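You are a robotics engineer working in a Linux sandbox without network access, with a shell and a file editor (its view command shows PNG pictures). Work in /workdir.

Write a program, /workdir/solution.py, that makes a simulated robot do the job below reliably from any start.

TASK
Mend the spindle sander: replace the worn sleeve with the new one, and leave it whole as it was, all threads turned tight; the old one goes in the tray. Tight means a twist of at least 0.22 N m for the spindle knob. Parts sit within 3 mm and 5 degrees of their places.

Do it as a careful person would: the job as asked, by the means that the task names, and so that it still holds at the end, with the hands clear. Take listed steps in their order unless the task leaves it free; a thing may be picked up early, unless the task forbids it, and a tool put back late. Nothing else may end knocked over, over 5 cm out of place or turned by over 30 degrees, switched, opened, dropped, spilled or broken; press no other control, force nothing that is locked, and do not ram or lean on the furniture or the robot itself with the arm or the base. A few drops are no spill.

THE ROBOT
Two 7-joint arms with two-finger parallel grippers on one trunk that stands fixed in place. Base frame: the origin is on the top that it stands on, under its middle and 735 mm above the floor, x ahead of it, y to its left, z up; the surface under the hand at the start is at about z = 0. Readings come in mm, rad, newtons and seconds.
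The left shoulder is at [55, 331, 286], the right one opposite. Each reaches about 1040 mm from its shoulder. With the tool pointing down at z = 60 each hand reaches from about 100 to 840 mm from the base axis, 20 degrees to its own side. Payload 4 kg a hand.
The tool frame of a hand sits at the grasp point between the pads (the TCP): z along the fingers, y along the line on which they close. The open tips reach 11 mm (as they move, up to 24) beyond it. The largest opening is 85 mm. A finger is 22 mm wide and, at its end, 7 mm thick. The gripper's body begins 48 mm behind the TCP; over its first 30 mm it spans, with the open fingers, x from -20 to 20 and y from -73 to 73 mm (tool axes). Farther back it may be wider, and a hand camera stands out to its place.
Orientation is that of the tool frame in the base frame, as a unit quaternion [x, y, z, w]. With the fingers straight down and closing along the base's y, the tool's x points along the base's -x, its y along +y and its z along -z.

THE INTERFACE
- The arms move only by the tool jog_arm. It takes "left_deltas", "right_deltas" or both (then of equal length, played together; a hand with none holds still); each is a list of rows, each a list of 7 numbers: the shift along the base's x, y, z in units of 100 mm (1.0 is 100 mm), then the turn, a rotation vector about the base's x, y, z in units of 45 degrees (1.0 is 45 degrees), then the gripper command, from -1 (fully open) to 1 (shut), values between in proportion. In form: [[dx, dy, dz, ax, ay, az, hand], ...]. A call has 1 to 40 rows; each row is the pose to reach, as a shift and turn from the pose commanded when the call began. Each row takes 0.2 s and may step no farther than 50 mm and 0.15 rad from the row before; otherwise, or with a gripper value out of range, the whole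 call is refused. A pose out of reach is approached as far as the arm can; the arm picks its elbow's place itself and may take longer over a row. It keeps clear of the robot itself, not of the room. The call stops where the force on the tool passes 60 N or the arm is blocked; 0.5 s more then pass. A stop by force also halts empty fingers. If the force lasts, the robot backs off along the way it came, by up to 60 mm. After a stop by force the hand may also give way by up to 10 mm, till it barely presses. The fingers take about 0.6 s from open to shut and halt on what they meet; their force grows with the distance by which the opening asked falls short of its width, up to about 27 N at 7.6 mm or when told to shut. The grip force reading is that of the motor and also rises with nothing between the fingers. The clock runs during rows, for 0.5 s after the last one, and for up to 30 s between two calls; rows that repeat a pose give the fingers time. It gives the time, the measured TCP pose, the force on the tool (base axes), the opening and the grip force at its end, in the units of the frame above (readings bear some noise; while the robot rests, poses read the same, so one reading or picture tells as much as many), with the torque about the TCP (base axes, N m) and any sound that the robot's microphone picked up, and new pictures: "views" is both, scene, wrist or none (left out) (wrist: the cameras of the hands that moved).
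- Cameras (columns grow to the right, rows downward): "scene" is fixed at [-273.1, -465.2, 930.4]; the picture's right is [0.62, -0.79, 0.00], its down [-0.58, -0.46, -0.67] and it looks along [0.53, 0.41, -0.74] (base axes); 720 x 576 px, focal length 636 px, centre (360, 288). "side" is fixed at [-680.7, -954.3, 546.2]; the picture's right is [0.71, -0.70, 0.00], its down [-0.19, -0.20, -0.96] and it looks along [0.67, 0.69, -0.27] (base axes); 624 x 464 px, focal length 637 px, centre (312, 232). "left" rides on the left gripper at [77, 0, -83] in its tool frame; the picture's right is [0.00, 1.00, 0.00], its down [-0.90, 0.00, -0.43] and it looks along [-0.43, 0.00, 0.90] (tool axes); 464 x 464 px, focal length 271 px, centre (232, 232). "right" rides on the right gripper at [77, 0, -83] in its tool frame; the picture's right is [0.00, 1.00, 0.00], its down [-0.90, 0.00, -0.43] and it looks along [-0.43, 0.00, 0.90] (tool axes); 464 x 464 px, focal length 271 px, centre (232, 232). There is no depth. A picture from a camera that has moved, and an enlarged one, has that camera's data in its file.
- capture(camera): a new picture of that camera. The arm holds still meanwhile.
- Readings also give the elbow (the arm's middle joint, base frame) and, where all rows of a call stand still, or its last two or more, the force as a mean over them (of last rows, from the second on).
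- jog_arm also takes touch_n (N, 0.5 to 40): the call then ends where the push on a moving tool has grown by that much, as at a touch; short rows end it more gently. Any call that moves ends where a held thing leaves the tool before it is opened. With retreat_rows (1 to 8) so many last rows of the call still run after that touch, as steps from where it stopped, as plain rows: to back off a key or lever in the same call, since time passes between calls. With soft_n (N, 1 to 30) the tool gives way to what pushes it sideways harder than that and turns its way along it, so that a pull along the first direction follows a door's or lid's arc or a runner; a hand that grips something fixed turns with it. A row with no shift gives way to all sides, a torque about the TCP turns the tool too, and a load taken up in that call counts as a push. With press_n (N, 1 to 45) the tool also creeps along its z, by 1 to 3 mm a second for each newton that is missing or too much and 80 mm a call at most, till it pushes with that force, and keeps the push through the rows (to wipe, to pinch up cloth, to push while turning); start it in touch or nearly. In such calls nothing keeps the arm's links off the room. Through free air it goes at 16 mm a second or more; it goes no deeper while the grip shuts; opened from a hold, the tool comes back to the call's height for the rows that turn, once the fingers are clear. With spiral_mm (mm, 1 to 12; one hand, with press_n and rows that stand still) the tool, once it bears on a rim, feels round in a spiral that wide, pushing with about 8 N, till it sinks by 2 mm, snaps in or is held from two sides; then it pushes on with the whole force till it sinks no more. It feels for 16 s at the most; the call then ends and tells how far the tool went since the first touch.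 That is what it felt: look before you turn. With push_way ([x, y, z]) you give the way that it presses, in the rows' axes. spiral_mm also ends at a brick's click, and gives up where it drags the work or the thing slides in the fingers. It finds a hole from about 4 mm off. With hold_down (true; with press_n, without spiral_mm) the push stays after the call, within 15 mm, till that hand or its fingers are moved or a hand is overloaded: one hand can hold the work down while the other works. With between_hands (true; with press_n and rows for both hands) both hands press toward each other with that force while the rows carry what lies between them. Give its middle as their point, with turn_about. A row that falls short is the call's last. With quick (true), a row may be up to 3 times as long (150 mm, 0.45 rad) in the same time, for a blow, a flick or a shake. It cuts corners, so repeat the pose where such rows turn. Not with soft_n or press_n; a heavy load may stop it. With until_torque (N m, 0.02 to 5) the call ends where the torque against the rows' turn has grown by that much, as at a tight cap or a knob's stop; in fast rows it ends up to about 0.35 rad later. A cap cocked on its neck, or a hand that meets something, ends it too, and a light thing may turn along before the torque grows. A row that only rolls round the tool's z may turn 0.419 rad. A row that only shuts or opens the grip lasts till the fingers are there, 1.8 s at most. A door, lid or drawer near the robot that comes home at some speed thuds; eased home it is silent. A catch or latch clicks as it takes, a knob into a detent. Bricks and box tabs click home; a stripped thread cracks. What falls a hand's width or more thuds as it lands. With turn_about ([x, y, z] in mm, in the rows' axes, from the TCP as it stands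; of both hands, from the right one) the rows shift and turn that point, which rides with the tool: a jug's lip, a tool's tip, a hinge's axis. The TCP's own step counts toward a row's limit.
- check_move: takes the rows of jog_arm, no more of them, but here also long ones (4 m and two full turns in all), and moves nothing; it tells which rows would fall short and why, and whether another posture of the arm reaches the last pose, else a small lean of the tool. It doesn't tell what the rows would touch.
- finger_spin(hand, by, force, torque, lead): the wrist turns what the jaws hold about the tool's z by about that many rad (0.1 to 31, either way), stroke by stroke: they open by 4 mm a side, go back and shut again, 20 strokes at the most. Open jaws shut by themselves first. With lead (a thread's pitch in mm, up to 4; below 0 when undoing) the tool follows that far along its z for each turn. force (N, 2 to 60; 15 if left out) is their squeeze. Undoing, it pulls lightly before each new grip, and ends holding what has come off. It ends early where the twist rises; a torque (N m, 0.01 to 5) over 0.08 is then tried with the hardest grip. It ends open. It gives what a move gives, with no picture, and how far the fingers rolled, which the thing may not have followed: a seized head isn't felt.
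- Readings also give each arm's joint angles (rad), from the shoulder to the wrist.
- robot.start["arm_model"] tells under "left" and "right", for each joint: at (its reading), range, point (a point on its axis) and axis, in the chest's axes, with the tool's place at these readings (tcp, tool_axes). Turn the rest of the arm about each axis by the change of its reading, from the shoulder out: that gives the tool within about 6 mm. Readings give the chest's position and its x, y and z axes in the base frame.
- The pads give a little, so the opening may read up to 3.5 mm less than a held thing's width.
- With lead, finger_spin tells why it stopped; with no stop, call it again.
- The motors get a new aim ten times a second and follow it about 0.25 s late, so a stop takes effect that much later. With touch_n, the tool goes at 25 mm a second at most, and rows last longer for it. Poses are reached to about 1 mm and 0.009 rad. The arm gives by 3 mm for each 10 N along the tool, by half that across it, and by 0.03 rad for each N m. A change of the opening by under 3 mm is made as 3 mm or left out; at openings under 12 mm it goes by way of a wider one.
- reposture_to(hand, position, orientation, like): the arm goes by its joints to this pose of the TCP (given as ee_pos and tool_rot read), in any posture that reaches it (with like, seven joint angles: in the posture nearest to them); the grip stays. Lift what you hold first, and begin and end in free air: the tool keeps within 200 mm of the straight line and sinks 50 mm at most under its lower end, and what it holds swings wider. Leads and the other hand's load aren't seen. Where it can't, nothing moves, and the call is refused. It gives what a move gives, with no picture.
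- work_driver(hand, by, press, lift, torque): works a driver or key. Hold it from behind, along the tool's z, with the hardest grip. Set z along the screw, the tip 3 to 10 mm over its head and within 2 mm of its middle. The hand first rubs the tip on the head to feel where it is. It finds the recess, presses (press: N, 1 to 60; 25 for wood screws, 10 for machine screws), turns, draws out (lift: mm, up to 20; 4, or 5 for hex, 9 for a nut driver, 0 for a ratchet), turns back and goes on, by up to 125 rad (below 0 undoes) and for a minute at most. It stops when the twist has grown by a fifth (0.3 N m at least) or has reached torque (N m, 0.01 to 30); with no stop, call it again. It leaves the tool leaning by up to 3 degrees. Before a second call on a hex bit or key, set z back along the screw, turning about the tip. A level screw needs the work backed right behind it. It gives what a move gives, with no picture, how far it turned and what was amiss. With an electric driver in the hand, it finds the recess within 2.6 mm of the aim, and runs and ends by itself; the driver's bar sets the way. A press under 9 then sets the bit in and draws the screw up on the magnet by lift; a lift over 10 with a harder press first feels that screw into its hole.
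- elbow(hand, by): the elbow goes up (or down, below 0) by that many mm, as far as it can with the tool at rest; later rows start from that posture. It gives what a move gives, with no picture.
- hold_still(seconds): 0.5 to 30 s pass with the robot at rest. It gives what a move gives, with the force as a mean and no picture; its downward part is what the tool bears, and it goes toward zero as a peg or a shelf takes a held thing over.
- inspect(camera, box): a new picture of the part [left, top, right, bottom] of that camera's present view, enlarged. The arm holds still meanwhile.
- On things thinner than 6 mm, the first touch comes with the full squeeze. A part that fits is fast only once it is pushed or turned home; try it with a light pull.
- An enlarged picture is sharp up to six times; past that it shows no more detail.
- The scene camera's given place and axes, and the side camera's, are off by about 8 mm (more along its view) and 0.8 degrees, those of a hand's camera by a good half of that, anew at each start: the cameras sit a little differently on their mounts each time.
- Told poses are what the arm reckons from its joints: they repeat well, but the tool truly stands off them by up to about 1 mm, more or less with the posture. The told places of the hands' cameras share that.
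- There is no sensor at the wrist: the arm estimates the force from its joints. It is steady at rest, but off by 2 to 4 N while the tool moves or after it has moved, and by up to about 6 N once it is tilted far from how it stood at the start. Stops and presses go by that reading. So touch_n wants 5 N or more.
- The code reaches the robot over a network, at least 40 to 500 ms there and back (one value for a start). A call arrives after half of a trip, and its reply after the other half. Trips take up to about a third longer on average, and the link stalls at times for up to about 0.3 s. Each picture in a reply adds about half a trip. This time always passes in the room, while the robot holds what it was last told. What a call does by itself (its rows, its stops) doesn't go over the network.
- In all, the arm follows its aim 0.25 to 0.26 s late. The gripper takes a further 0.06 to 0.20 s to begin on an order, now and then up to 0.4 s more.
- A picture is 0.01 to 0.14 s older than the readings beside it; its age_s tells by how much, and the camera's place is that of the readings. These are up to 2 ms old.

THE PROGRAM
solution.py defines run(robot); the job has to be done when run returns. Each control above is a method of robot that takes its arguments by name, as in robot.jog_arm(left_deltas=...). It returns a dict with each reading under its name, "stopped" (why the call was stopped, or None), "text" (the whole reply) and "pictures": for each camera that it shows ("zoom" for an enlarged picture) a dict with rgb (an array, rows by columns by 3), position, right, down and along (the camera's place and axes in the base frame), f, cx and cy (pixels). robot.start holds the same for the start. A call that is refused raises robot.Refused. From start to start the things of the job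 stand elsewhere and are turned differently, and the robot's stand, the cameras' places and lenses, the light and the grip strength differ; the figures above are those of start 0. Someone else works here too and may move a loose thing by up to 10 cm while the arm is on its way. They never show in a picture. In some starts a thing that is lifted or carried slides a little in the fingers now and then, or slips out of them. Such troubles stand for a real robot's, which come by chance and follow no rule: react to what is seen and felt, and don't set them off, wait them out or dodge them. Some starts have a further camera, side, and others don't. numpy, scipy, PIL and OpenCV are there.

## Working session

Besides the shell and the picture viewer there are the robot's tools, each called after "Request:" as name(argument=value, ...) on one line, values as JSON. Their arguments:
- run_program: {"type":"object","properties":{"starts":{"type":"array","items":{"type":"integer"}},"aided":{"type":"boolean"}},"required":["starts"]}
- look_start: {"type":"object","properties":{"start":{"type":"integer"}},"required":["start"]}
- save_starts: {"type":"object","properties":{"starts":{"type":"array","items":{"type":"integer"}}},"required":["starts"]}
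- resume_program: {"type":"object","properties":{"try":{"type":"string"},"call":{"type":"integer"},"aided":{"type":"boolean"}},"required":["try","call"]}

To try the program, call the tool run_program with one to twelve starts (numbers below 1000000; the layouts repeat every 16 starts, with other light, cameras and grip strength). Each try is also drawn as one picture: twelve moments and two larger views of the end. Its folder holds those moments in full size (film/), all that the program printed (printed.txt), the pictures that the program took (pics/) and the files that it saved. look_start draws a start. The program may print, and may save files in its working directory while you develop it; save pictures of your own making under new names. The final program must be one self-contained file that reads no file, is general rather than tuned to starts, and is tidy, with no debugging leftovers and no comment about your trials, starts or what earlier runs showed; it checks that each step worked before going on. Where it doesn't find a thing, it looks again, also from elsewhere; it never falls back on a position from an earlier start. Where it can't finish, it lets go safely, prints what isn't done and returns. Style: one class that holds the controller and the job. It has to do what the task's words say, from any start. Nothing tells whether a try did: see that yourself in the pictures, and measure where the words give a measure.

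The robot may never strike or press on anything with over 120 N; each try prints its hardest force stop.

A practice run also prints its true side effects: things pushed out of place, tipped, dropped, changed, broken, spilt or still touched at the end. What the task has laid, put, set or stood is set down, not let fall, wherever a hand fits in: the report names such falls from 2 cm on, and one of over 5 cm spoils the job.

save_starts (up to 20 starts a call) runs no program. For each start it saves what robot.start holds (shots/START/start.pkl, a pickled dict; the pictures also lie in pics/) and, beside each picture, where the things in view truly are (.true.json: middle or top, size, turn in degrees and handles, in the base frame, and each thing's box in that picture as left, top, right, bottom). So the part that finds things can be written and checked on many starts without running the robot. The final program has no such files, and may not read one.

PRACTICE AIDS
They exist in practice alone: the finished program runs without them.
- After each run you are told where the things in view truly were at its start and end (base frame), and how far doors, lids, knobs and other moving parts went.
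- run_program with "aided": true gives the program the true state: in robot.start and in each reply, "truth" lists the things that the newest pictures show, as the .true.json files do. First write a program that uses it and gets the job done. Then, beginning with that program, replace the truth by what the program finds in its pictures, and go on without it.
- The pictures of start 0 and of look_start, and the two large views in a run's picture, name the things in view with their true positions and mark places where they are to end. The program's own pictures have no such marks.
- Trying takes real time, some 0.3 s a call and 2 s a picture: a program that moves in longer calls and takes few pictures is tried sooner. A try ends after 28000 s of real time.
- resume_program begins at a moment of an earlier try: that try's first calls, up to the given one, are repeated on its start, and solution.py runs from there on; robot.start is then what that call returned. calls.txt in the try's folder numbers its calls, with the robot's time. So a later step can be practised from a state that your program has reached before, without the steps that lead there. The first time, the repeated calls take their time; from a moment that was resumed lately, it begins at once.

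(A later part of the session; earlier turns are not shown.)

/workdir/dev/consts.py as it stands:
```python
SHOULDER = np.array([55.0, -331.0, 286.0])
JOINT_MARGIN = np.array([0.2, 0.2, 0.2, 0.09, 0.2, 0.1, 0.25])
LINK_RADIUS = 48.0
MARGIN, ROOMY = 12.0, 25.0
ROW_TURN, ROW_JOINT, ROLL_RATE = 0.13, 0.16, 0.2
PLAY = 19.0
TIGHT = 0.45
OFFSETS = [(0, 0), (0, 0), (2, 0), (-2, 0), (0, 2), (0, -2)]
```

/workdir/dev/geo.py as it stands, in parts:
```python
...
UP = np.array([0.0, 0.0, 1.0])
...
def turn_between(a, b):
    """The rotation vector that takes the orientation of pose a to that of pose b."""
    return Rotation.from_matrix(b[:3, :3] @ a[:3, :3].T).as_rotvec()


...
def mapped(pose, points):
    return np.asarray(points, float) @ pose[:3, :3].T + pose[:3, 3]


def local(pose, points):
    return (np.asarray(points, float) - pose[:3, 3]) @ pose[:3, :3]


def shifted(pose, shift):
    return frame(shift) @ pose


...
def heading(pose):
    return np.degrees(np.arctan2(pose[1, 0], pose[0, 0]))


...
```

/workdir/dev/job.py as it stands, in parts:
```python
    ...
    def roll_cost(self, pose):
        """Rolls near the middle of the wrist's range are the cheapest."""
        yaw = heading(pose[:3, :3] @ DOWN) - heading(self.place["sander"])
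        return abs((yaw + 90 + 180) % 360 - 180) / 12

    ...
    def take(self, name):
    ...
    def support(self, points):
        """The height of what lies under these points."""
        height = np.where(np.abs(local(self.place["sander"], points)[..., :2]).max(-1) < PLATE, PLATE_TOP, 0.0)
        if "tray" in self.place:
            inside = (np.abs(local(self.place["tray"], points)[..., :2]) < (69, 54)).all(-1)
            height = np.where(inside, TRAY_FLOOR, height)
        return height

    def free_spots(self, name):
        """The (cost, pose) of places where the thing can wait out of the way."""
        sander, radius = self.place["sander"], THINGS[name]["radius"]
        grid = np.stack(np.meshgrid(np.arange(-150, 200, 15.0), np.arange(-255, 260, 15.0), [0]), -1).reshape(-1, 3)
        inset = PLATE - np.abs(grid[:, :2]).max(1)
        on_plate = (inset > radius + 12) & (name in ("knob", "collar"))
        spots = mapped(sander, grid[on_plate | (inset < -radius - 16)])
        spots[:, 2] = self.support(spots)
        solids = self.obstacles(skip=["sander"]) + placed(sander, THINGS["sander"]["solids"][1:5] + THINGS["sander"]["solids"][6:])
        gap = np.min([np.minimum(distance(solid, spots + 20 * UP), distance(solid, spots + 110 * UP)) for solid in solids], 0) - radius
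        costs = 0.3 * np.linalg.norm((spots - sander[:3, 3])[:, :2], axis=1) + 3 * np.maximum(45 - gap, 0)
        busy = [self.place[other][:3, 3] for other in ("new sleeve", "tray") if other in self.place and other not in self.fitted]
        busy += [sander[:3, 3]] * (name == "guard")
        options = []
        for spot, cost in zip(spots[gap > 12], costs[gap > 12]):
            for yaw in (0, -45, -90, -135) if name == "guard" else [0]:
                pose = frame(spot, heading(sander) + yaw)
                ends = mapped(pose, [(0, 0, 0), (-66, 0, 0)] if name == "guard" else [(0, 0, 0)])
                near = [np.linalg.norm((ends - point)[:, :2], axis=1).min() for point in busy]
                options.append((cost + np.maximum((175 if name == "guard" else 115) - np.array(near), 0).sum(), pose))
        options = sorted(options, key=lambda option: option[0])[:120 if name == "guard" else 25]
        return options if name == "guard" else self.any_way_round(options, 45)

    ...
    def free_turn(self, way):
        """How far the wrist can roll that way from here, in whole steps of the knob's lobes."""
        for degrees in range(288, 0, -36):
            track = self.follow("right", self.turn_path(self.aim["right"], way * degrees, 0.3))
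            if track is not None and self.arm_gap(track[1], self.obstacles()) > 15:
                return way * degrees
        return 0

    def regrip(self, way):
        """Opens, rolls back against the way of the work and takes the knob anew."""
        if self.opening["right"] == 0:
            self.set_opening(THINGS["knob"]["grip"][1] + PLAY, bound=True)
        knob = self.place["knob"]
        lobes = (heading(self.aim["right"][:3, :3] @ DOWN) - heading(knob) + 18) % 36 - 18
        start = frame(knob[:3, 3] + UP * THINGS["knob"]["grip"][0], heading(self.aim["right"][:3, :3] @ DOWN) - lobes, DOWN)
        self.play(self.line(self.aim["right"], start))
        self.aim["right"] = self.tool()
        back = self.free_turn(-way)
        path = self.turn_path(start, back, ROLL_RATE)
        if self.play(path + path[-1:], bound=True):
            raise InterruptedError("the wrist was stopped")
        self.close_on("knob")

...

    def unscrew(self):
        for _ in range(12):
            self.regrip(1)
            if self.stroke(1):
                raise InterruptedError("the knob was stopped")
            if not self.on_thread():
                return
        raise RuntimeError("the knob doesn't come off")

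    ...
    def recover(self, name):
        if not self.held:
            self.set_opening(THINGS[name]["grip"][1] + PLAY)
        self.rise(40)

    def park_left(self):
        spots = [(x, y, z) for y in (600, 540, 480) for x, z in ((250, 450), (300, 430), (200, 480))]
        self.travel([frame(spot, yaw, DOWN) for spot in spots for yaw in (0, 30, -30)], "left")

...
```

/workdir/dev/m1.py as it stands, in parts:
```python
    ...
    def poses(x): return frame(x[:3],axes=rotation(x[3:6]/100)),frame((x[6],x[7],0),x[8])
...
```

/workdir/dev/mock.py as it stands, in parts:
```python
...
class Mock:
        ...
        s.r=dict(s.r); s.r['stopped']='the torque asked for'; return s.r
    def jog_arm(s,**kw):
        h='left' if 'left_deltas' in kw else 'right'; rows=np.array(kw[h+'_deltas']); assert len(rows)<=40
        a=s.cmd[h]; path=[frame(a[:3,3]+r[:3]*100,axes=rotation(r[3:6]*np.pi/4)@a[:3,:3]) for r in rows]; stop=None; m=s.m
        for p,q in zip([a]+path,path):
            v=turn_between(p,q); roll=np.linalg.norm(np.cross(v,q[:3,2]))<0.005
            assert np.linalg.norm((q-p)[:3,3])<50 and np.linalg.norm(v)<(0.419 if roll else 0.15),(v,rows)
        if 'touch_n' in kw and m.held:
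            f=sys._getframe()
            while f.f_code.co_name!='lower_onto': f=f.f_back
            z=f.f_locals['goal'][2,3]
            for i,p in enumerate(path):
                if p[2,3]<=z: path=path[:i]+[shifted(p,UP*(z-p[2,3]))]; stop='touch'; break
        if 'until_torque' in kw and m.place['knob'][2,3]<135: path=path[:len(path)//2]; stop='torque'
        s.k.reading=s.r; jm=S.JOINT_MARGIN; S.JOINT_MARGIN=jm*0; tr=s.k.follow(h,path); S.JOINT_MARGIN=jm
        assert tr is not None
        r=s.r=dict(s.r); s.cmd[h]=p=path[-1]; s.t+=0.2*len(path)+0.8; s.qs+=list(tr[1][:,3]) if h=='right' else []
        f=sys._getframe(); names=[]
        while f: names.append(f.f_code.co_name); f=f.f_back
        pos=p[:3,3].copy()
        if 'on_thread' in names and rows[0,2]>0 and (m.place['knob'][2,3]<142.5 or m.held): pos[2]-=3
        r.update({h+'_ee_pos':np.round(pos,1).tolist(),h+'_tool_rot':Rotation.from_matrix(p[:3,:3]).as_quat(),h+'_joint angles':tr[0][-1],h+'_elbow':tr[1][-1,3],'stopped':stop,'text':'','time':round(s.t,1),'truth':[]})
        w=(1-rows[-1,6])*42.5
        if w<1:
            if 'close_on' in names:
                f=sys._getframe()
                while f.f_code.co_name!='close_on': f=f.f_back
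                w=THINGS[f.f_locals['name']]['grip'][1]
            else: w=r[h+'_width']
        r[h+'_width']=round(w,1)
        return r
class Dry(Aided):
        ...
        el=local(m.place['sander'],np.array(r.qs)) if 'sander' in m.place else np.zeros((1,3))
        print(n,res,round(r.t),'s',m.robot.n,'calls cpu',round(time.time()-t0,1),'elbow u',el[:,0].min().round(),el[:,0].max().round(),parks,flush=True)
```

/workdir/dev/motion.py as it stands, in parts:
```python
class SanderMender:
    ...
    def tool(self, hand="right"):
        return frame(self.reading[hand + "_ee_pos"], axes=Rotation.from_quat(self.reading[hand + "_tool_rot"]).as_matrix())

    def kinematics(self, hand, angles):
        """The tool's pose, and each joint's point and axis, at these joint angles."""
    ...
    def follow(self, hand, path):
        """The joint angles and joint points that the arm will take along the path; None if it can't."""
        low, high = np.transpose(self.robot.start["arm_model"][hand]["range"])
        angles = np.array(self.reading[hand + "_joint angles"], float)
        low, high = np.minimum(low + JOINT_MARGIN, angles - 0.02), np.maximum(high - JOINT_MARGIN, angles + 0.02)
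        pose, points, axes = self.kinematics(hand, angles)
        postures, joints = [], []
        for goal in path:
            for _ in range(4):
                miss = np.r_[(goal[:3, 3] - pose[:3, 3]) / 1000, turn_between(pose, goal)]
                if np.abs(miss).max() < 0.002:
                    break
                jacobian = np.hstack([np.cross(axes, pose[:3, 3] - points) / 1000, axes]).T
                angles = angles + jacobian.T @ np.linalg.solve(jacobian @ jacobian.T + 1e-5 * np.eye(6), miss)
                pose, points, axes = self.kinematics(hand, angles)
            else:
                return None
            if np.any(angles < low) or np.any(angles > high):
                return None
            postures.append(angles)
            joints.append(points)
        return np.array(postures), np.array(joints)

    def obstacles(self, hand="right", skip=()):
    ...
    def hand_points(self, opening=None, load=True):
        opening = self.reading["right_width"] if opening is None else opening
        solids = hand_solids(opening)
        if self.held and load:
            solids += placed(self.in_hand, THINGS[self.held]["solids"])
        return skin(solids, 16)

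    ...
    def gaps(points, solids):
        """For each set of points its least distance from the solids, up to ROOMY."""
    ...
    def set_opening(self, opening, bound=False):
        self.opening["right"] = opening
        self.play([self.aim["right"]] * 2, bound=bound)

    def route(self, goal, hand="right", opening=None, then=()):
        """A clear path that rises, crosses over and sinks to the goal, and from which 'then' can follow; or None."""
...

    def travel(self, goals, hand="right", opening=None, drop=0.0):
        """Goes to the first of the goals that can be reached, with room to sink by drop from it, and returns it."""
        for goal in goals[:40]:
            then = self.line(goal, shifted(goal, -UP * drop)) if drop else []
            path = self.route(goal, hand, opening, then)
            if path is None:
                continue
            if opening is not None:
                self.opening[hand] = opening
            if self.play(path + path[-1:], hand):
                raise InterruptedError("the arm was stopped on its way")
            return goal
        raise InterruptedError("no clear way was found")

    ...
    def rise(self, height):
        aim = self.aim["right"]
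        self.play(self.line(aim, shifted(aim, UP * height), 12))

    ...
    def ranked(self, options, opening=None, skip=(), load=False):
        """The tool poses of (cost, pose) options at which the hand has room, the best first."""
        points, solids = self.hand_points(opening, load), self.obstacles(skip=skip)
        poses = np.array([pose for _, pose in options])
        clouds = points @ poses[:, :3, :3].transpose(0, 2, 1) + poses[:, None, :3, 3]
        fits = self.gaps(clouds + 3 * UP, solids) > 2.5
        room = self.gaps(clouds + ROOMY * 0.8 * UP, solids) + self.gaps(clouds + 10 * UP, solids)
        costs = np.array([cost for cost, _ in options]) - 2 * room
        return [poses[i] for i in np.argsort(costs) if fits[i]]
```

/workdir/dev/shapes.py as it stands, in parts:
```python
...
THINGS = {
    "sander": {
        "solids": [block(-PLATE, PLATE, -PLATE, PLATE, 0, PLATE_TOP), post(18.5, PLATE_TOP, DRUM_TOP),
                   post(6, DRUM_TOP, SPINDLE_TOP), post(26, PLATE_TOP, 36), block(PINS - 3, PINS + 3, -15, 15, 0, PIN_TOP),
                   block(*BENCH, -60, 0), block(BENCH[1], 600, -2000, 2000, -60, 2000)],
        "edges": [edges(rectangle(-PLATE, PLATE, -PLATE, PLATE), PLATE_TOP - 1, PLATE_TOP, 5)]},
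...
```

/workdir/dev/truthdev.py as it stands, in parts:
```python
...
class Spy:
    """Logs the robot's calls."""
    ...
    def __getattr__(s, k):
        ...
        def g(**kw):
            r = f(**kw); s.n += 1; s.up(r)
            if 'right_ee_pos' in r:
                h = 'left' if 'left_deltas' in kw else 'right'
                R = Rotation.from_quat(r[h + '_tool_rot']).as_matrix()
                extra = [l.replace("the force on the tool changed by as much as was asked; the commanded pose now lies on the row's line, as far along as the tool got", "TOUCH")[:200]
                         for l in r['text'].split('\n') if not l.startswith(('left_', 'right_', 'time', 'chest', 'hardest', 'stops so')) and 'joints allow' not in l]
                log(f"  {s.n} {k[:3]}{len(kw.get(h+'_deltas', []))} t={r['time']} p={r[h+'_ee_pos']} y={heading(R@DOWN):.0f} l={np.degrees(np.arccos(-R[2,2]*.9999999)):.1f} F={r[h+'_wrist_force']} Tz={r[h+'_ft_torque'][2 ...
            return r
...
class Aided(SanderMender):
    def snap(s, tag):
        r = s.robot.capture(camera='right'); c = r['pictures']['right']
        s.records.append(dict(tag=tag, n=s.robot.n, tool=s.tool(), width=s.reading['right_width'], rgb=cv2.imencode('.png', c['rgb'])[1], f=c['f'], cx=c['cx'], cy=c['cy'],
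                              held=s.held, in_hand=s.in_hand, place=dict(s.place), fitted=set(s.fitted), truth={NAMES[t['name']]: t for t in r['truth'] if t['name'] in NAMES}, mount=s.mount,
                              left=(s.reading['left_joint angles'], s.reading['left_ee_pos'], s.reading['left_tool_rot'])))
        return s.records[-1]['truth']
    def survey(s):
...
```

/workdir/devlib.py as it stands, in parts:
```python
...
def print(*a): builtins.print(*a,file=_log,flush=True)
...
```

```bash
cd /workdir/dev && python3 mock.py 2 >/dev/null; grep -v -E "^  [0-9]+ jog[1-3] " /tmp/mock/log.txt | sed -E 's/F=\[[^]]*\] Tz=[-0-9.]+ //' | awk '/RUN_DOWN|UNSCREW/{c=0} {c++; if (c<7 || c>30 || 1) print}' | cut -c1-120 | awk 'NR<32 || (NR>42 && NR<125)'
```

```text
=== start 2
  1 jog9 t=2.6 p=[250.0, 600.0, 450.0] y=0 l=0.0 w=85.0 el=[ 72 344 706] q7=-2.16 
SURVEY
  2 jog6 t=4.6 p=[260.0, 50.0, 400.0] y=0 l=0.0 w=85.0 el=[ 117 -231  691] q7=2.07 
  3 jog19 t=9.2 p=[210.7, 169.3, 300.0] y=-97 l=0.0 w=85.0 el=[  93 -121  650] q7=0.28 
  4 jog12 t=12.4 p=[152.8, 25.2, 330.0] y=-157 l=0.0 w=85.0 el=[  57 -267  702] q7=-0.83 
  5 jog9 t=15.0 p=[176.0, 133.2, 290.0] y=173 l=0.0 w=85.0 el=[  46 -146  664] q7=-1.24 
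  6 jog14 t=18.6 p=[186.0, 132.0, 300.0] y=98 l=0.0 w=85.0 el=[  15 -128  652] q7=-2.40 
  7 jog19 t=23.2 p=[210.6, 249.9, 340.0] y=-157 l=0.0 w=85.0 el=[102 -39 587] q7=-0.79 
  8 jog25 t=29.0 p=[245.5, 124.7, 300.0] y=-7 l=0.0 w=85.0 el=[ 143 -168  665] q7=1.81 
TAKE guard
  9 jog6 t=31.0 p=[251.6, 124.0, 219.0] y=-7 l=0.0 w=69.0 el=[ 154 -149  654] q7=1.81 
  11 jog14 t=35.8 p=[251.5, 124.0, 150.0] y=-7 l=0.0 w=69.0 el=[ 166 -122  636] q7=1.81 
SET_ASIDE guard
  14 jog17 t=42.6 p=[346.1, 82.1, 143.0] y=-97 l=0.0 w=50 el=[ 164 -107  627] q7=0.67 
  16 jog10 t=46.0 p=[346.1, 82.2, 118.0] y=-97 l=0.0 w=50 el=[170 -96 618] q7=0.68 
  18 jog6 t=49.2 p=[346.1, 82.2, 187.0] y=-97 l=0.0 w=69.0 el=[ 155 -123  640] q7=0.65 
TAKE knob
  19 jog8 t=51.6 p=[186.0, 132.0, 210.0] y=-115 l=0.0 w=57.0 el=[  69 -128  655] q7=0.01 
  21 jog9 t=55.4 p=[186.0, 132.0, 165.0] y=-115 l=0.0 w=57.0 el=[  72 -108  643] q7=0.03 
UNSCREW
  23 jog15 t=60.2 p=[186.0, 132.0, 165.0] y=101 l=0.0 w=57.0 el=[-25 -64 601] q7=-2.11 
  25 jog27 t=67.6 p=[186.0, 132.0, 166.2] y=29 l=0.0 w=38 el=[ 161 -133  644] q7=2.20 
  30 jog28 t=78.4 p=[186.0, 132.0, 166.2] y=101 l=0.0 w=57.0 el=[-25 -65 602] q7=-2.11 
  32 jog27 t=85.8 p=[186.0, 132.0, 167.4] y=29 l=0.0 w=38 el=[ 161 -133  644] q7=2.20 
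  37 jog28 t=96.6 p=[186.0, 132.0, 167.4] y=101 l=0.0 w=57.0 el=[-24 -66 602] q7=-2.11 
  39 jog27 t=104.0 p=[186.0, 132.0, 168.6] y=29 l=0.0 w=38 el=[ 160 -134  644] q7=2.20 
  44 jog28 t=114.8 p=[186.0, 132.0, 168.6] y=101 l=0.0 w=57.0 el=[-24 -66 603] q7=-2.12 
  46 jog27 t=122.2 p=[186.0, 132.0, 169.8] y=29 l=0.0 w=38 el=[ 160 -134  645] q7=2.20 
  51 jog28 t=133.0 p=[186.0, 132.0, 169.8] y=101 l=0.0 w=57.0 el=[-24 -67 604] q7=-2.12 
  53 jog27 t=140.4 p=[186.0, 132.0, 171.0] y=29 l=0.0 w=38 el=[ 160 -135  645] q7=2.20 
  82 jog8 t=212.2 p=[186.0, 132.0, 189.0] y=-97 l=0.0 w=45.0 el=[  88 -125  652] q7=0.27 
  84 jog9 t=216.0 p=[186.0, 132.0, 145.3] y=-97 l=0.0 w=45.0 el=[  92 -104  640] q7=0.28 
  86 jog4 t=218.8 p=[186.0, 132.0, 184.3] y=-97 l=0.0 w=26 el=[  88 -122  651] q7=0.27 
SET_ASIDE collar
  87 jog11 t=221.8 p=[239.8, 201.0, 82.3] y=-97 l=0.0 w=26 el=[128 -31 574] q7=0.35 
  89 jog10 t=225.2 p=[239.8, 200.9, 57.3] y=-97 l=0.0 w=26 el=[131 -21 562] q7=0.36 
  91 jog4 t=228.0 p=[239.8, 200.9, 96.0] y=-97 l=0.0 w=45.0 el=[127 -36 579] q7=0.35 
TAKE washer
  92 jog8 t=230.4 p=[186.0, 132.0, 189.0] y=-97 l=0.0 w=65.0 el=[  88 -125  652] q7=0.27 
  94 jog11 t=234.6 p=[186.0, 132.0, 134.7] y=-97 l=0.0 w=65.0 el=[ 92 -99 636] q7=0.29 
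  96 jog4 t=237.4 p=[186.0, 132.0, 181.7] y=-97 l=0.0 w=46 el=[  88 -121  650] q7=0.27 
SET_ASIDE washer
  97 jog21 t=242.4 p=[37.2, 150.3, 47.7] y=-7 l=0.0 w=46 el=[ 77 -48 598] q7=1.28 
  99 jog11 t=245.8 p=[37.1, 150.3, 22.7] y=-7 l=0.0 w=46 el=[ 76 -34 585] q7=1.28 
TAKE worn sleeve
  102 jog21 t=253.4 p=[186.0, 132.0, 189.0] y=-112 l=28.0 w=61.0 el=[  59 -209  689] q7=-0.03 
  104 jog17 t=258.8 p=[186.0, 132.0, 105.0] y=-112 l=28.0 w=61.0 el=[  85 -137  659] q7=0.02 
  106 jog11 t=263.0 p=[186.0, 132.0, 228.0] y=-112 l=28.0 w=42 el=[  54 -237  696] q7=-0.08 
PUT_IN_TRAY worn sleeve
  107 jog17 t=267.2 p=[268.0, 359.0, 125.0] y=-97 l=28.0 w=42 el=[153 -32 568] q7=0.46 
  109 jog20 t=272.6 p=[268.0, 359.0, 75.0] y=-97 l=28.0 w=42 el=[165 -15 545] q7=0.50 
  111 jog5 t=275.6 p=[268.0, 359.0, 130.0] y=-97 l=28.0 w=61.0 el=[152 -33 570] q7=0.46 
TAKE new sleeve
  112 jog23 t=281.0 p=[95.0, -88.0, 124.0] y=-9 l=28.0 w=61.0 el=[ 202 -254  675] q7=2.37 
  114 jog11 t=285.2 p=[95.0, -88.0, 69.0] y=-9 l=28.0 w=61.0 el=[ 259 -215  638] q7=2.43 
FIT new sleeve
  117 jog25 t=293.6 p=[186.0, 132.0, 228.0] y=-97 l=28.0 w=42 el=[ 111 -252  696] q7=0.28 
  119 jog34 t=301.8 p=[186.0, 132.0, 105.0] y=-97 l=28.0 w=42 el=[ 158 -158  657] q7=0.29 
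  121 jog8 t=305.4 p=[186.0, 132.0, 194.0] y=-97 l=28.0 w=61.0 el=[ 122 -230  690] q7=0.28 
TAKE washer
  122 jog21 t=310.4 p=[37.1, 150.2, 58.0] y=173 l=0.0 w=65.0 el=[  6 -58 602] q7=-1.51 
  124 jog8 t=314.0 p=[37.1, 150.3, 22.7] y=173 l=0.0 w=65.0 el=[  6 -37 583] q7=-1.49 
FIT washer
  127 jog21 t=321.6 p=[186.0, 132.0, 181.7] y=-97 l=0.0 w=46 el=[ 127 -132  651] q7=0.12 
  129 jog18 t=326.6 p=[186.0, 131.9, 134.7] y=-97 l=0.0 w=46 el=[ 133 -111  638] q7=0.12 
  131 jog5 t=329.6 p=[186.0, 131.9, 194.0] y=-97 l=0.0 w=65.0 el=[ 125 -137  654] q7=0.12 
TAKE collar
  132 jog8 t=332.0 p=[239.8, 201.0, 96.0] y=-97 l=0.0 w=45.0 el=[166 -50 582] q7=0.19 
  134 jog8 t=335.6 p=[239.9, 200.9, 57.3] y=-97 l=0.0 w=45.0 el=[172 -35 564] q7=0.19 
FIT collar
  137 jog11 t=341.2 p=[185.9, 132.0, 184.3] y=-97 l=0.0 w=26 el=[ 126 -133  652] q7=0.13 
  139 jog16 t=345.6 p=[186.0, 132.0, 145.3] y=-97 l=0.0 w=26 el=[ 131 -116  641] q7=0.12 
  141 jog5 t=348.6 p=[186.0, 132.0, 194.0] y=-97 l=0.0 w=45.0 el=[ 125 -137  654] q7=0.13 
TAKE knob
  142 jog8 t=351.0 p=[119.2, 79.7, 108.0] y=-115 l=0.0 w=57.0 el=[  94 -128  653] q7=-0.28 
  144 jog9 t=354.8 p=[119.1, 79.8, 63.0] y=-115 l=0.0 w=57.0 el=[ 99 -95 633] q7=-0.28 
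FIT knob
  147 jog24 t=363.0 p=[186.0, 132.0, 190.0] y=5 l=0.0 w=38 el=[ 184 -147  644] q7=1.69 
  149 jog9 t=366.0 p=[186.0, 132.0, 174.0] y=5 l=0.0 w=38 el=[ 186 -141  640] q7=1.68 
  151 jog27 t=373.2 p=[186.0, 132.0, 171.3] y=77 l=0.0 w=38 el=[  6 -84 623] q7=-2.65 
RUN_DOWN
  157 jog28 t=385.0 p=[186.0, 132.0, 172.8] y=5 l=0.0 w=57.0 el=[ 186 -141  640] q7=1.68 
  159 jog27 t=392.4 p=[186.0, 132.0, 171.6] y=77 l=0.0 w=38 el=[  6 -84 623] q7=-2.65 
  162 jog28 t=401.0 p=[186.0, 132.0, 171.6] y=5 l=0.0 w=57.0 el=[ 187 -140  639] q7=1.68 
  164 jog27 t=408.4 p=[186.0, 132.0, 170.4] y=77 l=0.0 w=38 el=[  5 -83 622] q7=-2.65 
  167 jog28 t=417.0 p=[186.0, 132.0, 170.4] y=5 l=0.0 w=57.0 el=[ 188 -140  639] q7=1.68 
  169 jog27 t=424.4 p=[186.0, 132.0, 169.2] y=77 l=0.0 w=38 el=[  5 -82 622] q7=-2.65 
  172 jog28 t=433.0 p=[186.0, 132.0, 169.2] y=5 l=0.0 w=57.0 el=[ 188 -139  638] q7=1.67 
  174 jog27 t=440.4 p=[186.0, 132.0, 168.0] y=77 l=0.0 w=38 el=[  5 -82 621] q7=-2.65 
  177 jog28 t=449.0 p=[186.0, 132.0, 168.0] y=5 l=0.0 w=57.0 el=[ 189 -139  638] q7=1.67 
  179 jog27 t=456.4 p=[186.0, 132.0, 166.8] y=77 l=0.0 w=38 el=[  5 -81 621] q7=-2.64 
  182 jog28 t=465.0 p=[186.0, 132.0, 166.8] y=5 l=0.0 w=57.0 el=[ 189 -138  638] q7=1.67 
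  184 jog40 t=475.0 p=[186.0, 132.0, 165.9] y=145 l=0.0 w=38 el=[  50 -100  638] q7=-1.63 
  185 jog12 t=478.2 p=[186.0, 132.0, 165.6] y=77 l=0.0 w=38 el=[  5 -80 620] q7=-2.64 
  188 jog28 t=486.8 p=[186.0, 132.0, 165.6] y=5 l=0.0 w=57.0 el=[ 190 -138  637] q7=1.67 
  190 jog40 t=492.8 p=[186.0, 132.0, 165.2] y=-102 l=0.0 w=38 el=[ 120 -123  647] q7=0.06 
  193 jog18 t=499.4 p=[186.0, 132.0, 165.2] y=78 l=0.0 w=57.0 el=[ 243 -144  616] q7=2.74 
  195 fin0 t=500.6 p=[186.0, 132.0, 165.2] y=78 l=0.0 w=38 el=[ 243 -144  616] q7=2.74 
  196 fin0 t=500.6 p=[186.0, 132.0, 165.2] y=78 l=0.0 w=38 el=[ 243 -144  616] q7=2.74 
  197 jog4 t=502.2 p=[186.0, 132.0, 210.2] y=78 l=0.0 w=38.0 el=[ 234 -159  629] q7=2.78 
TAKE guard
  198 jog27 t=508.4 p=[346.1, 82.1, 187.0] y=-97 l=0.0 w=69.0 el=[ 197 -154  643] q7=0.46 
  200 jog14 t=513.2 p=[346.1, 82.1, 118.0] y=-97 l=0.0 w=69.0 el=[ 216 -129  621] q7=0.46 
FIT guard
  203 jog17 t=520.0 p=[251.5, 124.0, 185.0] y=-7 l=0.0 w=50 el=[ 211 -154  637] q7=1.62 
  205 jog15 t=524.4 p=[251.5, 124.0, 150.0] y=-7 l=0.0 w=50 el=[ 219 -141  627] q7=1.60 
  207 jog6 t=527.6 p=[251.5, 124.0, 219.0] y=-7 l=0.0 w=69.0 el=[ 204 -165  645] q7=1.63 
  208 jog7 t=529.8 p=[251.5, 124.0, 299.0] y=-7 l=0.0 w=69.0 el=[ 191 -181  657] q7=1.67 
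```

```bash
cd /workdir/dev && cat > d1.py <<'E'
from mock import *
r=Mock(1); m=r.m=Dry(Spy(r)); m.park_left(); m.survey(); m.take('guard')
o=m.free_spots('guard'); S0=m.place['sander']
grip=np.linalg.inv(m.in_hand)
print([(round(c),*local(S0,p[:3,3])[:2].round().astype(int).tolist(),round(heading(p))) for c,p in o[:120:4]])
g=m.ranked([(c+m.roll_cost(p@grip),p@grip) for c,p in o]); print(len(g))
pts=m.hand_points(); print(len(pts),len(m.obstacles()))
for p in g[:40:4]:
    t=time.time(); h=shifted(p,25*UP); print(local(S0,p[:3,3]).round(),heading(p@m.in_hand).round(),m.gaps(mapped(h,pts)[None],m.obstacles()),m.route(h) is not None,round(time.time()-t,2))
E
python3 d1.py
```

```text
[(54, -75, -165, -7), (58, -75, -180, -7), (60, -90, -180, -7), (63, -75, -195, -7), (64, -60, -180, -52), (66, -60, -195, -52), (67, -75, -210, -52), (69, -120, -195, -52), (70, -105, -210, -52), (71, -135, -195, -7), (71, -75, -225, -52), (72, -105, -165, -52), (73, -120, -210, -7), (73, -90, -225, -7), (74, -135, -195, -142), (74, -150, -195, -97), (74, -135, -180, -97), (74, -105, -225, -97), (75, -135, -210, -52), (75, -75, -240, -7), (76, -75, -210, -142), (76, -120, -225, -142), (77, -90, -240, -142), (77, -150, -210, -142), (78, -120, -195, -142), (79, -105, -240, -142), (79, -135, -225, -142), (80, -120, -240, -97), (81, -150, -225, -97), (83, -105, -180, -97)]
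118
976 31
[ -90. -165.  118.] -52.0 [25.] True 0.19
[ -75. -165.  118.] -52.0 [25.] True 0.12
[-105. -180.  118.] -52.0 [25.] False 1.25
[ -90. -195.  118.] -52.0 [25.] False 1.41
[ -60. -195.  118.] -52.0 [25.] False 1.34
[-105. -210.  118.] -97.0 [25.] False 1.23
[ -90. -195.  118.] -7.0 [25.] False 1.51
[-120. -210.  118.] -97.0 [25.] False 1.29
[-150. -195.  118.] -97.0 [25.] False 1.16
[-135. -180.  118.] -97.0 [25.] False 1.18
```

```bash
cd /workdir/dev && python3 - <<'E'
s=open('motion.py').read()
s=s.replace('''        fits = self.gaps(clouds + 3 * UP, solids) > 2.5
        room = self.gaps(clouds + ROOMY * 0.8 * UP, solids) + self.gaps(clouds + 10 * UP, solids)
        costs = np.array([cost for cost, _ in options]) - 2 * room
''','''        stretch = np.linalg.norm(poses[:, :3, 3] - WRIST * poses[:, :3, 2] - SHOULDER, axis=1)
        fits = (self.gaps(clouds + 3 * UP, solids) > 2.5) & (stretch > STRETCH[0]) & (stretch < STRETCH[1])
        room = self.gaps(clouds + ROOMY * 0.8 * UP, solids) + self.gaps(clouds + 10 * UP, solids)
        costs = np.array([cost for cost, _ in options]) - 2 * room + np.maximum(STRETCH[0] + 30 - stretch, 0)
''')
s=s.replace("goals[:40]","goals[:24]")
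open('motion.py','w').write(s)
s=open('consts.py').read()
s=s.replace("JOINT_MARGIN","WRIST, STRETCH = 310.0, (278.0, 715.0)\nJOINT_MARGIN").replace("[55.0, -331.0, 286.0]","[60.0, -330.0, 286.0]")
open('consts.py','w').write(s)
s=open('job.py').read()
s=s.replace('''        spots[:, 2] = self.support(spots)
''','''        spots[:, 2] = self.support(spots)
        spots = spots[np.linalg.norm((spots - SHOULDER)[:, :2], axis=1) > STRETCH[0]]
''').replace("np.arange(-150, 200, 15.0)","np.arange(-120, 200, 15.0)")
s=s.replace('''    def regrip(self, way):
        """Opens, rolls back against the way of the work and takes the knob anew."""''','''    def regrip(self, way):
        """Opens, rolls back against the way of the work (with none, to mid range) and takes the knob anew."""''')
s=s.replace("back = self.free_turn(-way)\n","back = self.free_turn(-way) if way else 36 * round((self.free_turn(1) + self.free_turn(-1)) / 72)\n")
s=s.replace('''        self.set_opening(THINGS["knob"]["grip"][1] + PLAY, bound=True)
        self.regrip(-1)
        stops = 0''','''        self.regrip(0)
        stops = 0''')
open('job.py','w').write(s)
E
echo 'cd /workdir/dev; cat geo.py shapes.py consts.py motion.py job.py truthdev.py > ../solution.py' > b.sh; sh b.sh; (python3 mock.py 0 1 2 3 4 5 6 7 16 17 > /tmp/a.txt &  python3 mock.py 8 9 10 11 12 13 14 15 19 102 > /tmp/b.txt; wait); cat /tmp/a.txt /tmp/b.txt
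```

```text
0 ok 524 s 208 calls cpu 4.9 elbow u -186.0 41.0 {'guard': [165, -30, -97], 'knob': [-60, 60, 38], 'collar': [45, -75, -7], 'washer': [-105, 150, -142], 'worn sleeve': [54, 235, 8]}
1 ok 526 s 209 calls cpu 6.2 elbow u -100.0 96.0 {'guard': [-75, 165, -7], 'knob': [-60, 60, 38], 'collar': [45, 75, -7], 'washer': [165, -60, -7], 'worn sleeve': [54, 235, 8]}
2 ok 523 s 213 calls cpu 5.6 elbow u -246.0 63.0 {'guard': [165, -30, -97], 'knob': [-60, -60, -7], 'collar': [45, 75, -7], 'washer': [165, 120, 38], 'worn sleeve': [54, 235, 8]}
3 ok 518 s 208 calls cpu 7.1 elbow u -185.0 77.0 {'guard': [165, -30, -97], 'knob': [-60, -60, -7], 'collar': [45, -75, -7], 'washer': [165, 120, 38], 'worn sleeve': [54, 235, 8]}
4 RuntimeError("the knob doesn't run down to its seat") 484 s 225 calls cpu 8.2 elbow u -256.0 36.0 {'guard': [165, -30, -97], 'knob': [-60, 60, 38], 'collar': [45, -75, -7], 'washer': [-105, 150, -142], 'worn sleeve': [54, 235, 8]}
5 ok 519 s 208 calls cpu 4.3 elbow u -115.0 130.0 {'guard': [150, -165, -96], 'knob': [-60, 60, 39], 'collar': [45, 75, -6], 'washer': [150, 30, 84], 'worn sleeve': [58, 235, 9]}
6 RuntimeError(InterruptedError('no clear way was found')) 295 s 122 calls cpu 3.7 elbow u -203.0 66.0 {'guard': [165, -30, -97], 'knob': [-60, -60, 38], 'collar': [45, 75, -7], 'washer': [165, 120, 38], 'worn sleeve': [54, 235, 8]}
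7 ok 514 s 210 calls cpu 31.6 elbow u -176.0 40.0 {'guard': [165, -45, -96], 'knob': [-60, 60, 84], 'collar': [45, 75, -6], 'washer': [-15, -150, -6], 'worn sleeve': [58, 235, 9]}
16 ok 530 s 209 calls cpu 5.2 elbow u -106.0 138.0 {'guard': [105, -165, -142], 'knob': [-60, 60, 38], 'collar': [45, 75, -7], 'washer': [150, 0, 83], 'worn sleeve': [54, 235, 8]}
17 InterruptedError('no clear way was found') 0 s 0 calls cpu 6.2 elbow u 0.0 0.0 {}
8 ok 532 s 209 calls cpu 6.2 elbow u -178.0 60.0 {'guard': [165, 30, -96], 'knob': [-60, 60, 39], 'collar': [45, 75, -6], 'washer': [-105, 150, -141], 'worn sleeve': [58, 235, 9]}
9 ok 529 s 208 calls cpu 6.9 elbow u -202.0 58.0 {'guard': [165, -30, -97], 'knob': [-60, 60, -97], 'collar': [45, -75, -7], 'washer': [165, 120, 38], 'worn sleeve': [54, 235, 8]}
10 ok 514 s 208 calls cpu 5.1 elbow u -166.0 57.0 {'guard': [165, -30, -97], 'knob': [-60, 60, 38], 'collar': [45, -75, -7], 'washer': [-15, -150, -7], 'worn sleeve': [54, 235, 8]}
11 ok 524 s 220 calls cpu 6.1 elbow u -206.0 44.0 {'guard': [165, -30, -97], 'knob': [-60, -60, -7], 'collar': [45, -75, -7], 'washer': [165, 120, 38], 'worn sleeve': [54, 235, 8]}
12 ok 516 s 208 calls cpu 5.7 elbow u -201.0 69.0 {'guard': [165, -30, -97], 'knob': [-60, -60, 38], 'collar': [45, -75, -7], 'washer': [165, 120, 38], 'worn sleeve': [54, 235, 8]}
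13 ok 532 s 209 calls cpu 7.3 elbow u -197.0 42.0 {'guard': [165, -30, -97], 'knob': [-60, 60, 38], 'collar': [45, 75, -7], 'washer': [-105, 150, -142], 'worn sleeve': [54, 235, 8]}
14 ok 543 s 213 calls cpu 12.3 elbow u -163.0 113.0 {'guard': [165, -30, -97], 'knob': [-60, 60, 38], 'collar': [45, -75, -7], 'washer': [-105, 150, -142], 'worn sleeve': [54, 235, 8]}
15 ok 522 s 209 calls cpu 5.8 elbow u -184.0 41.0 {'guard': [165, -30, -97], 'knob': [-60, -60, -7], 'collar': [45, -75, -7], 'washer': [-15, -165, -52], 'worn sleeve': [54, 235, 8]}
19 RuntimeError("the knob doesn't come off") 188 s 102 calls cpu 2.5 elbow u -224.0 -31.0 {'guard': [165, -30, -97]}
102 RuntimeError("the knob doesn't come off") 187 s 102 calls cpu 2.6 elbow u -236.0 -34.0 {'guard': [165, -30, -97]}
```

```bash
cd /workdir/dev && python3 - <<'E'
s=open('motion.py').read()
s=s.replace('''    def travel(self, goals''','''    def raise_elbow(self, hand="right", allowed=0.0):
        """Swings the elbow back to the top when it has strayed sideways by more than allowed."""
        points = self.kinematics(hand, self.reading[hand + "_joint angles"])[1]
        sideways = np.cross(points[5] - points[1], UP)
        if abs((points[3] - points[1]) @ sideways) > (25 + allowed) * np.linalg.norm(sideways):
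            self.reading = self.robot.elbow(hand=hand, by=300)
            self.aim[hand] = self.tool(hand)

    def travel(self, goals''')
s=s.replace('''        for goal in goals[:24]:
''','''        self.raise_elbow(hand, allowed=90)
        for goal in goals[:24]:
''')
open('motion.py','w').write(s)
s=open('job.py').read()
s=s.replace('''        self.rise(40)

''','''        self.rise(40)
        self.raise_elbow()

''')
s=s.replace('''    def unscrew(self):
''','''    def unscrew(self):
''')
open('job.py','w').write(s)
s=open('mock.py').read()
s=s.replace('''    def jog_arm(''','''    def elbow(s,hand,by):
        q=np.array(s.r[hand+'_joint angles'],float); goal=s.k.kinematics(hand,q)[0]; lo,hi=np.transpose(s.start['arm_model'][hand]['range'])
        for i in range(600):
            T,P,A=s.k.kinematics(hand,q); J=np.hstack([np.cross(A,T[:3,3]-P)/1000,A]).T
            n=np.linalg.svd(J)[2][-1]; g=np.cross(A[:3],P[3]-P[:3])[:,2]@n[:3]
            if abs(g)<3: break
            q2=q+0.01*np.sign(g)*n+np.linalg.pinv(J)@np.r_[(goal-T)[:3,3]/1000,turn_between(T,goal)]
            if (q2<lo).any() or (q2>hi).any(): break
            q=q2
        s.r=dict(s.r); s.r[hand+'_joint angles']=q; s.r[hand+'_elbow']=P[3]; s.t+=2.5; s.r['text']='ELBOW'; s.ne=getattr(s,'ne',0)+1
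        return s.r
    def jog_arm(''').replace("'calls cpu'","'calls',getattr(r,'ne',0),'elb cpu'")
open('mock.py','w').write(s)
s=open('truthdev.py').read()
s=s.replace("h = 'left' if 'left_deltas' in kw else 'right'","h = 'left' if 'left_deltas' in kw or kw.get('hand') == 'left' else 'right'")
open('truthdev.py','w').write(s)
E
sh b.sh; (python3 mock.py 4 6 17 7 > /tmp/a.txt &  python3 mock.py 19 102 14 2 > /tmp/b.txt; wait); cat /tmp/a.txt /tmp/b.txt
cat > d1.py <<'E'
from mock import *
import glob
for n in sorted(int(os.path.basename(p)) for p in glob.glob('/workdir/shots/*')):
    r=Mock(n); m=r.m=Dry(Spy(r)); a=np.round(r.r['left_elbow']); q=np.round(r.r['left_joint angles'],1)
    try: m.park_left(); res='ok'
    except Exception as e: res=repr(e)
    print(n,a,q,res,getattr(r,'ne',0),np.round(r.r['left_elbow']),np.round(r.r['left_joint angles'],1),r.r['left_ee_pos'])
E
python3 d1.py
```

```text
4 RuntimeError("the knob doesn't run down to its seat") 487 s 226 calls 1 elb cpu 9.3 elbow u -256.0 36.0 {'guard': [165, -30, -97], 'knob': [-60, 60, 38], 'collar': [45, -75, -7], 'washer': [-105, 150, -142], 'worn sleeve': [54, 235, 8]}
6 RuntimeError(InterruptedError('no clear way was found')) 295 s 122 calls 0 elb cpu 4.1 elbow u -203.0 66.0 {'guard': [165, -30, -97], 'knob': [-60, -60, 38], 'collar': [45, 75, -7], 'washer': [165, 120, 38], 'worn sleeve': [54, 235, 8]}
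17 InterruptedError('no clear way was found') 2 s 1 calls 1 elb cpu 6.6 elbow u 0.0 0.0 {}
7 ok 514 s 210 calls 0 elb cpu 36.9 elbow u -176.0 40.0 {'guard': [165, -45, -96], 'knob': [-60, 60, 84], 'collar': [45, 75, -6], 'washer': [-15, -150, -6], 'worn sleeve': [58, 235, 9]}
19 ok 521 s 209 calls 1 elb cpu 6.6 elbow u -180.0 102.0 {'guard': [165, -30, -97], 'knob': [-60, -60, 38], 'collar': [45, -75, -7], 'washer': [165, 120, 38], 'worn sleeve': [54, 235, 8]}
102 RuntimeError(InterruptedError('no clear way was found')) 297 s 123 calls 1 elb cpu 4.4 elbow u -180.0 84.0 {'guard': [165, -30, -97], 'knob': [-60, -60, 38], 'collar': [45, 75, -7], 'washer': [165, 120, 38], 'worn sleeve': [54, 235, 8]}
14 InterruptedError('no clear way was found') 2 s 1 calls 1 elb cpu 4.4 elbow u 0.0 0.0 {}
2 ok 523 s 209 calls 1 elb cpu 5.6 elbow u -246.0 105.0 {'guard': [165, -30, -97], 'knob': [-60, -60, -7], 'collar': [45, 75, -7], 'washer': [165, 120, 38], 'worn sleeve': [54, 235, 8]}
0 [ 26. 211. 688.] [-1.3 -0.3 -0.9  1.6 -0.2  1.7 -2.7] ok 1 [ 69. 348. 706.] [-0.8  0.   0.1  1.4 -0.   1.7 -2.2] [250.0, 600.0, 450.0]
1 [133. 516. 656.] [ 1.9 -0.5  1.3  1.5  0.5  1.7  2.6] ok 1 [ 64. 353. 706.] [ 1.  -0.1  2.   1.4  0.1  1.7 -1.7] [250.0, 600.0, 450.0]
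2 [ 67. 338. 707.] [-0.3  0.   0.2  1.5 -0.   1.6 -2.7] ok 0 [ 72. 344. 706.] [-0.6  0.   0.4  1.4 -0.   1.7 -2.2] [250.0, 600.0, 450.0]
3 [138. 310. 699.] [ 0.3  0.2  0.9  1.6 -0.1  1.5 -2.5] ok 0 [ 82. 337. 706.] [ 0.1  0.   1.1  1.4 -0.   1.7 -2.1] [250.0, 600.0, 450.0]
4 [165. 558. 624.] [ 2.  -0.7  1.   1.6  0.5  1.9  2.2] ok 1 [ 78. 342. 706.] [-0.3  0.   0.8  1.4 -0.   1.7 -1.6] [250.0, 600.0, 450.0]
5 [ 82. 333. 706.] [ 0.1  0.   0.3  1.6 -0.   1.4 -3. ] ok 0 [ 78. 342. 706.] [-0.3  0.   0.7  1.4 -0.   1.7 -2.1] [250.0, 600.0, 450.0]
6 [111. 353. 703.] [-0.3  0.1  0.4  1.4 -0.   1.6 -2.5] ok 0 [ 73. 344. 706.] [-0.5  0.   0.5  1.4 -0.   1.7 -2.2] [250.0, 600.0, 450.0]
7 [112. 338. 703.] [-0.   0.1  0.5  1.5 -0.1  1.5 -2.6] ok 0 [ 75. 342. 706.] [-0.3  0.   0.7  1.4 -0.   1.7 -2.1] [250.0, 600.0, 450.0]
8 [ 59. 335. 707.] [ 0.1 -0.  -0.1  1.7  0.   1.4  3. ] ok 0 [ 72. 346. 706.] [-0.6  0.   0.4  1.4 -0.   1.7 -1.6] [250.0, 600.0, 450.0]
9 [141. 314. 699.] [ 0.3  0.2  0.8  1.5 -0.1  1.5 -2.6] ok 0 [ 81. 338. 706.] [ 0.   0.   1.   1.4 -0.   1.7 -2.1] [250.0, 600.0, 450.0]
10 [102. 331. 705.] [ 0.1  0.1  0.6  1.4 -0.1  1.7 -2.7] ok 0 [ 78. 340. 706.] [-0.2  0.   0.8  1.4 -0.   1.7 -2.1] [250.0, 600.0, 450.0]
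11 [ 53. 334. 707.] [-0.3 -0.  -0.   1.5  0.   1.7 -2.9] ok 0 [ 73. 346. 706.] [-0.6  0.   0.4  1.4 -0.   1.7 -2.2] [250.0, 600.0, 450.0]
12 [ 36. 321. 706.] [-0.6 -0.1 -0.2  1.5 -0.   1.7 -2.7] ok 0 [ 69. 348. 706.] [-0.8  0.   0.1  1.4 -0.   1.7 -2.2] [250.0, 600.0, 450.0]
13 [ 66. 335. 707.] [ 0.   0.  -0.1  1.8  0.   1.4  3. ] ok 0 [ 71. 347. 707.] [-0.7  0.   0.3  1.4 -0.   1.7 -1.6] [250.0, 600.0, 450.0]
14 [114. 555. 637.] [ 1.8 -0.6  1.2  1.6  0.6  1.7  2.6] InterruptedError('no clear way was found') 1 [ 65. 425. 696.] [ 1.5 -0.2  1.4  1.6  0.2  1.5  3.1] [377.4, 390.9, 376.6]
15 [ 92. 338. 705.] [-0.1  0.1  0.5  1.6 -0.   1.5 -2.6] ok 0 [ 75. 342. 706.] [-0.3  0.   0.7  1.4 -0.   1.7 -2.1] [250.0, 600.0, 450.0]
16 [116. 490. 671.] [ 1.8 -0.4  1.4  1.5  0.4  1.7  2.8] ok 1 [ 60. 355. 706.] [ 1.  -0.1  1.9  1.4  0.1  1.7 -1.7] [250.0, 600.0, 450.0]
17 [227. 606. 556.] [-1.   0.9 -2.   1.6  0.8  1.8  2.2] InterruptedError('no clear way was found') 1 [ 97. 397. 700.] [-1.   0.2 -1.   1.6  0.2  1.4  3.1] [404.5, 363.2, 335.6]
18 [ 52. 332. 707.] [-0.5 -0.   0.1  1.6  0.   1.5 -2.6] ok 0 [ 70. 345. 706.] [-0.7  0.   0.3  1.4 -0.   1.7 -2.2] [250.0, 600.0, 450.0]
19 [ 19. 233. 693.] [-1.2 -0.2 -0.9  1.7 -0.2  1.6 -2.8] ok 0 [ 58. 355. 706.] [-1.4  0.1 -0.5  1.3  0.   1.7 -2.2] [250.0, 600.0, 450.0]
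100 [103. 528. 655.] [ 1.7 -0.5  1.   1.6  0.4  1.8  2.4] ok 1 [ 76. 343. 706.] [-0.4  0.   0.6  1.4 -0.   1.7 -1.6] [250.0, 600.0, 450.0]
101 [118. 489. 671.] [ 1.9 -0.4  1.4  1.6  0.4  1.6  2.7] ok 1 [ 69. 349. 706.] [ 1.2 -0.   2.1  1.4  0.   1.7 -1.7] [250.0, 600.0, 450.0]
102 [ 34. 291. 704.] [-1.1 -0.1 -0.6  1.6 -0.1  1.6 -2.6] ok 0 [ 61. 353. 706.] [-1.3  0.1 -0.3  1.3  0.   1.7 -2.2] [250.0, 600.0, 450.0]
103 [125. 343. 701.] [-0.1  0.2  0.4  1.4 -0.1  1.6 -2.7] ok 0 [ 74. 343. 706.] [-0.4  0.   0.6  1.4 -0.   1.7 -2.2] [250.0, 600.0, 450.0]
1000 [116. 470. 679.] [ 1.9 -0.4  1.6  1.6  0.4  1.5  2.8] ok 1 [ 86. 373. 704.] [ 1.8 -0.1  2.6  1.4  0.1  1.7 -1.8] [300.0, 600.0, 430.0]
1001 [108. 336. 704.] [-0.   0.1  0.6  1.5 -0.1  1.5 -2.6] ok 0 [ 77. 341. 706.] [-0.2  0.   0.8  1.4 -0.   1.7 -2.1] [250.0, 600.0, 450.0]
1002 [129. 327. 701.] [ 0.1  0.2  0.7  1.5 -0.1  1.5 -2.6] ok 0 [ 78. 340. 706.] [-0.1  0.   0.9  1.4 -0.   1.7 -2.1] [250.0, 600.0, 450.0]
1003 [103. 338. 704.] [-0.1  0.1  0.3  1.6 -0.   1.5 -2.8] ok 0 [ 74. 343. 706.] [-0.4  0.   0.6  1.4 -0.   1.7 -2.1] [250.0, 600.0, 450.0]
1004 [131. 305. 700.] [ 0.4  0.2  0.9  1.6 -0.1  1.4 -2.6] ok 0 [ 83. 336. 706.] [ 0.1  0.   1.2  1.4 -0.   1.7 -2.1] [250.0, 600.0, 450.0]
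1005 [154. 313. 696.] [ 0.3  0.2  0.8  1.4 -0.2  1.6 -2.6] ok 0 [ 80. 339. 706.] [-0.   0.   1.   1.4 -0.   1.7 -2.1] [250.0, 600.0, 450.0]
```

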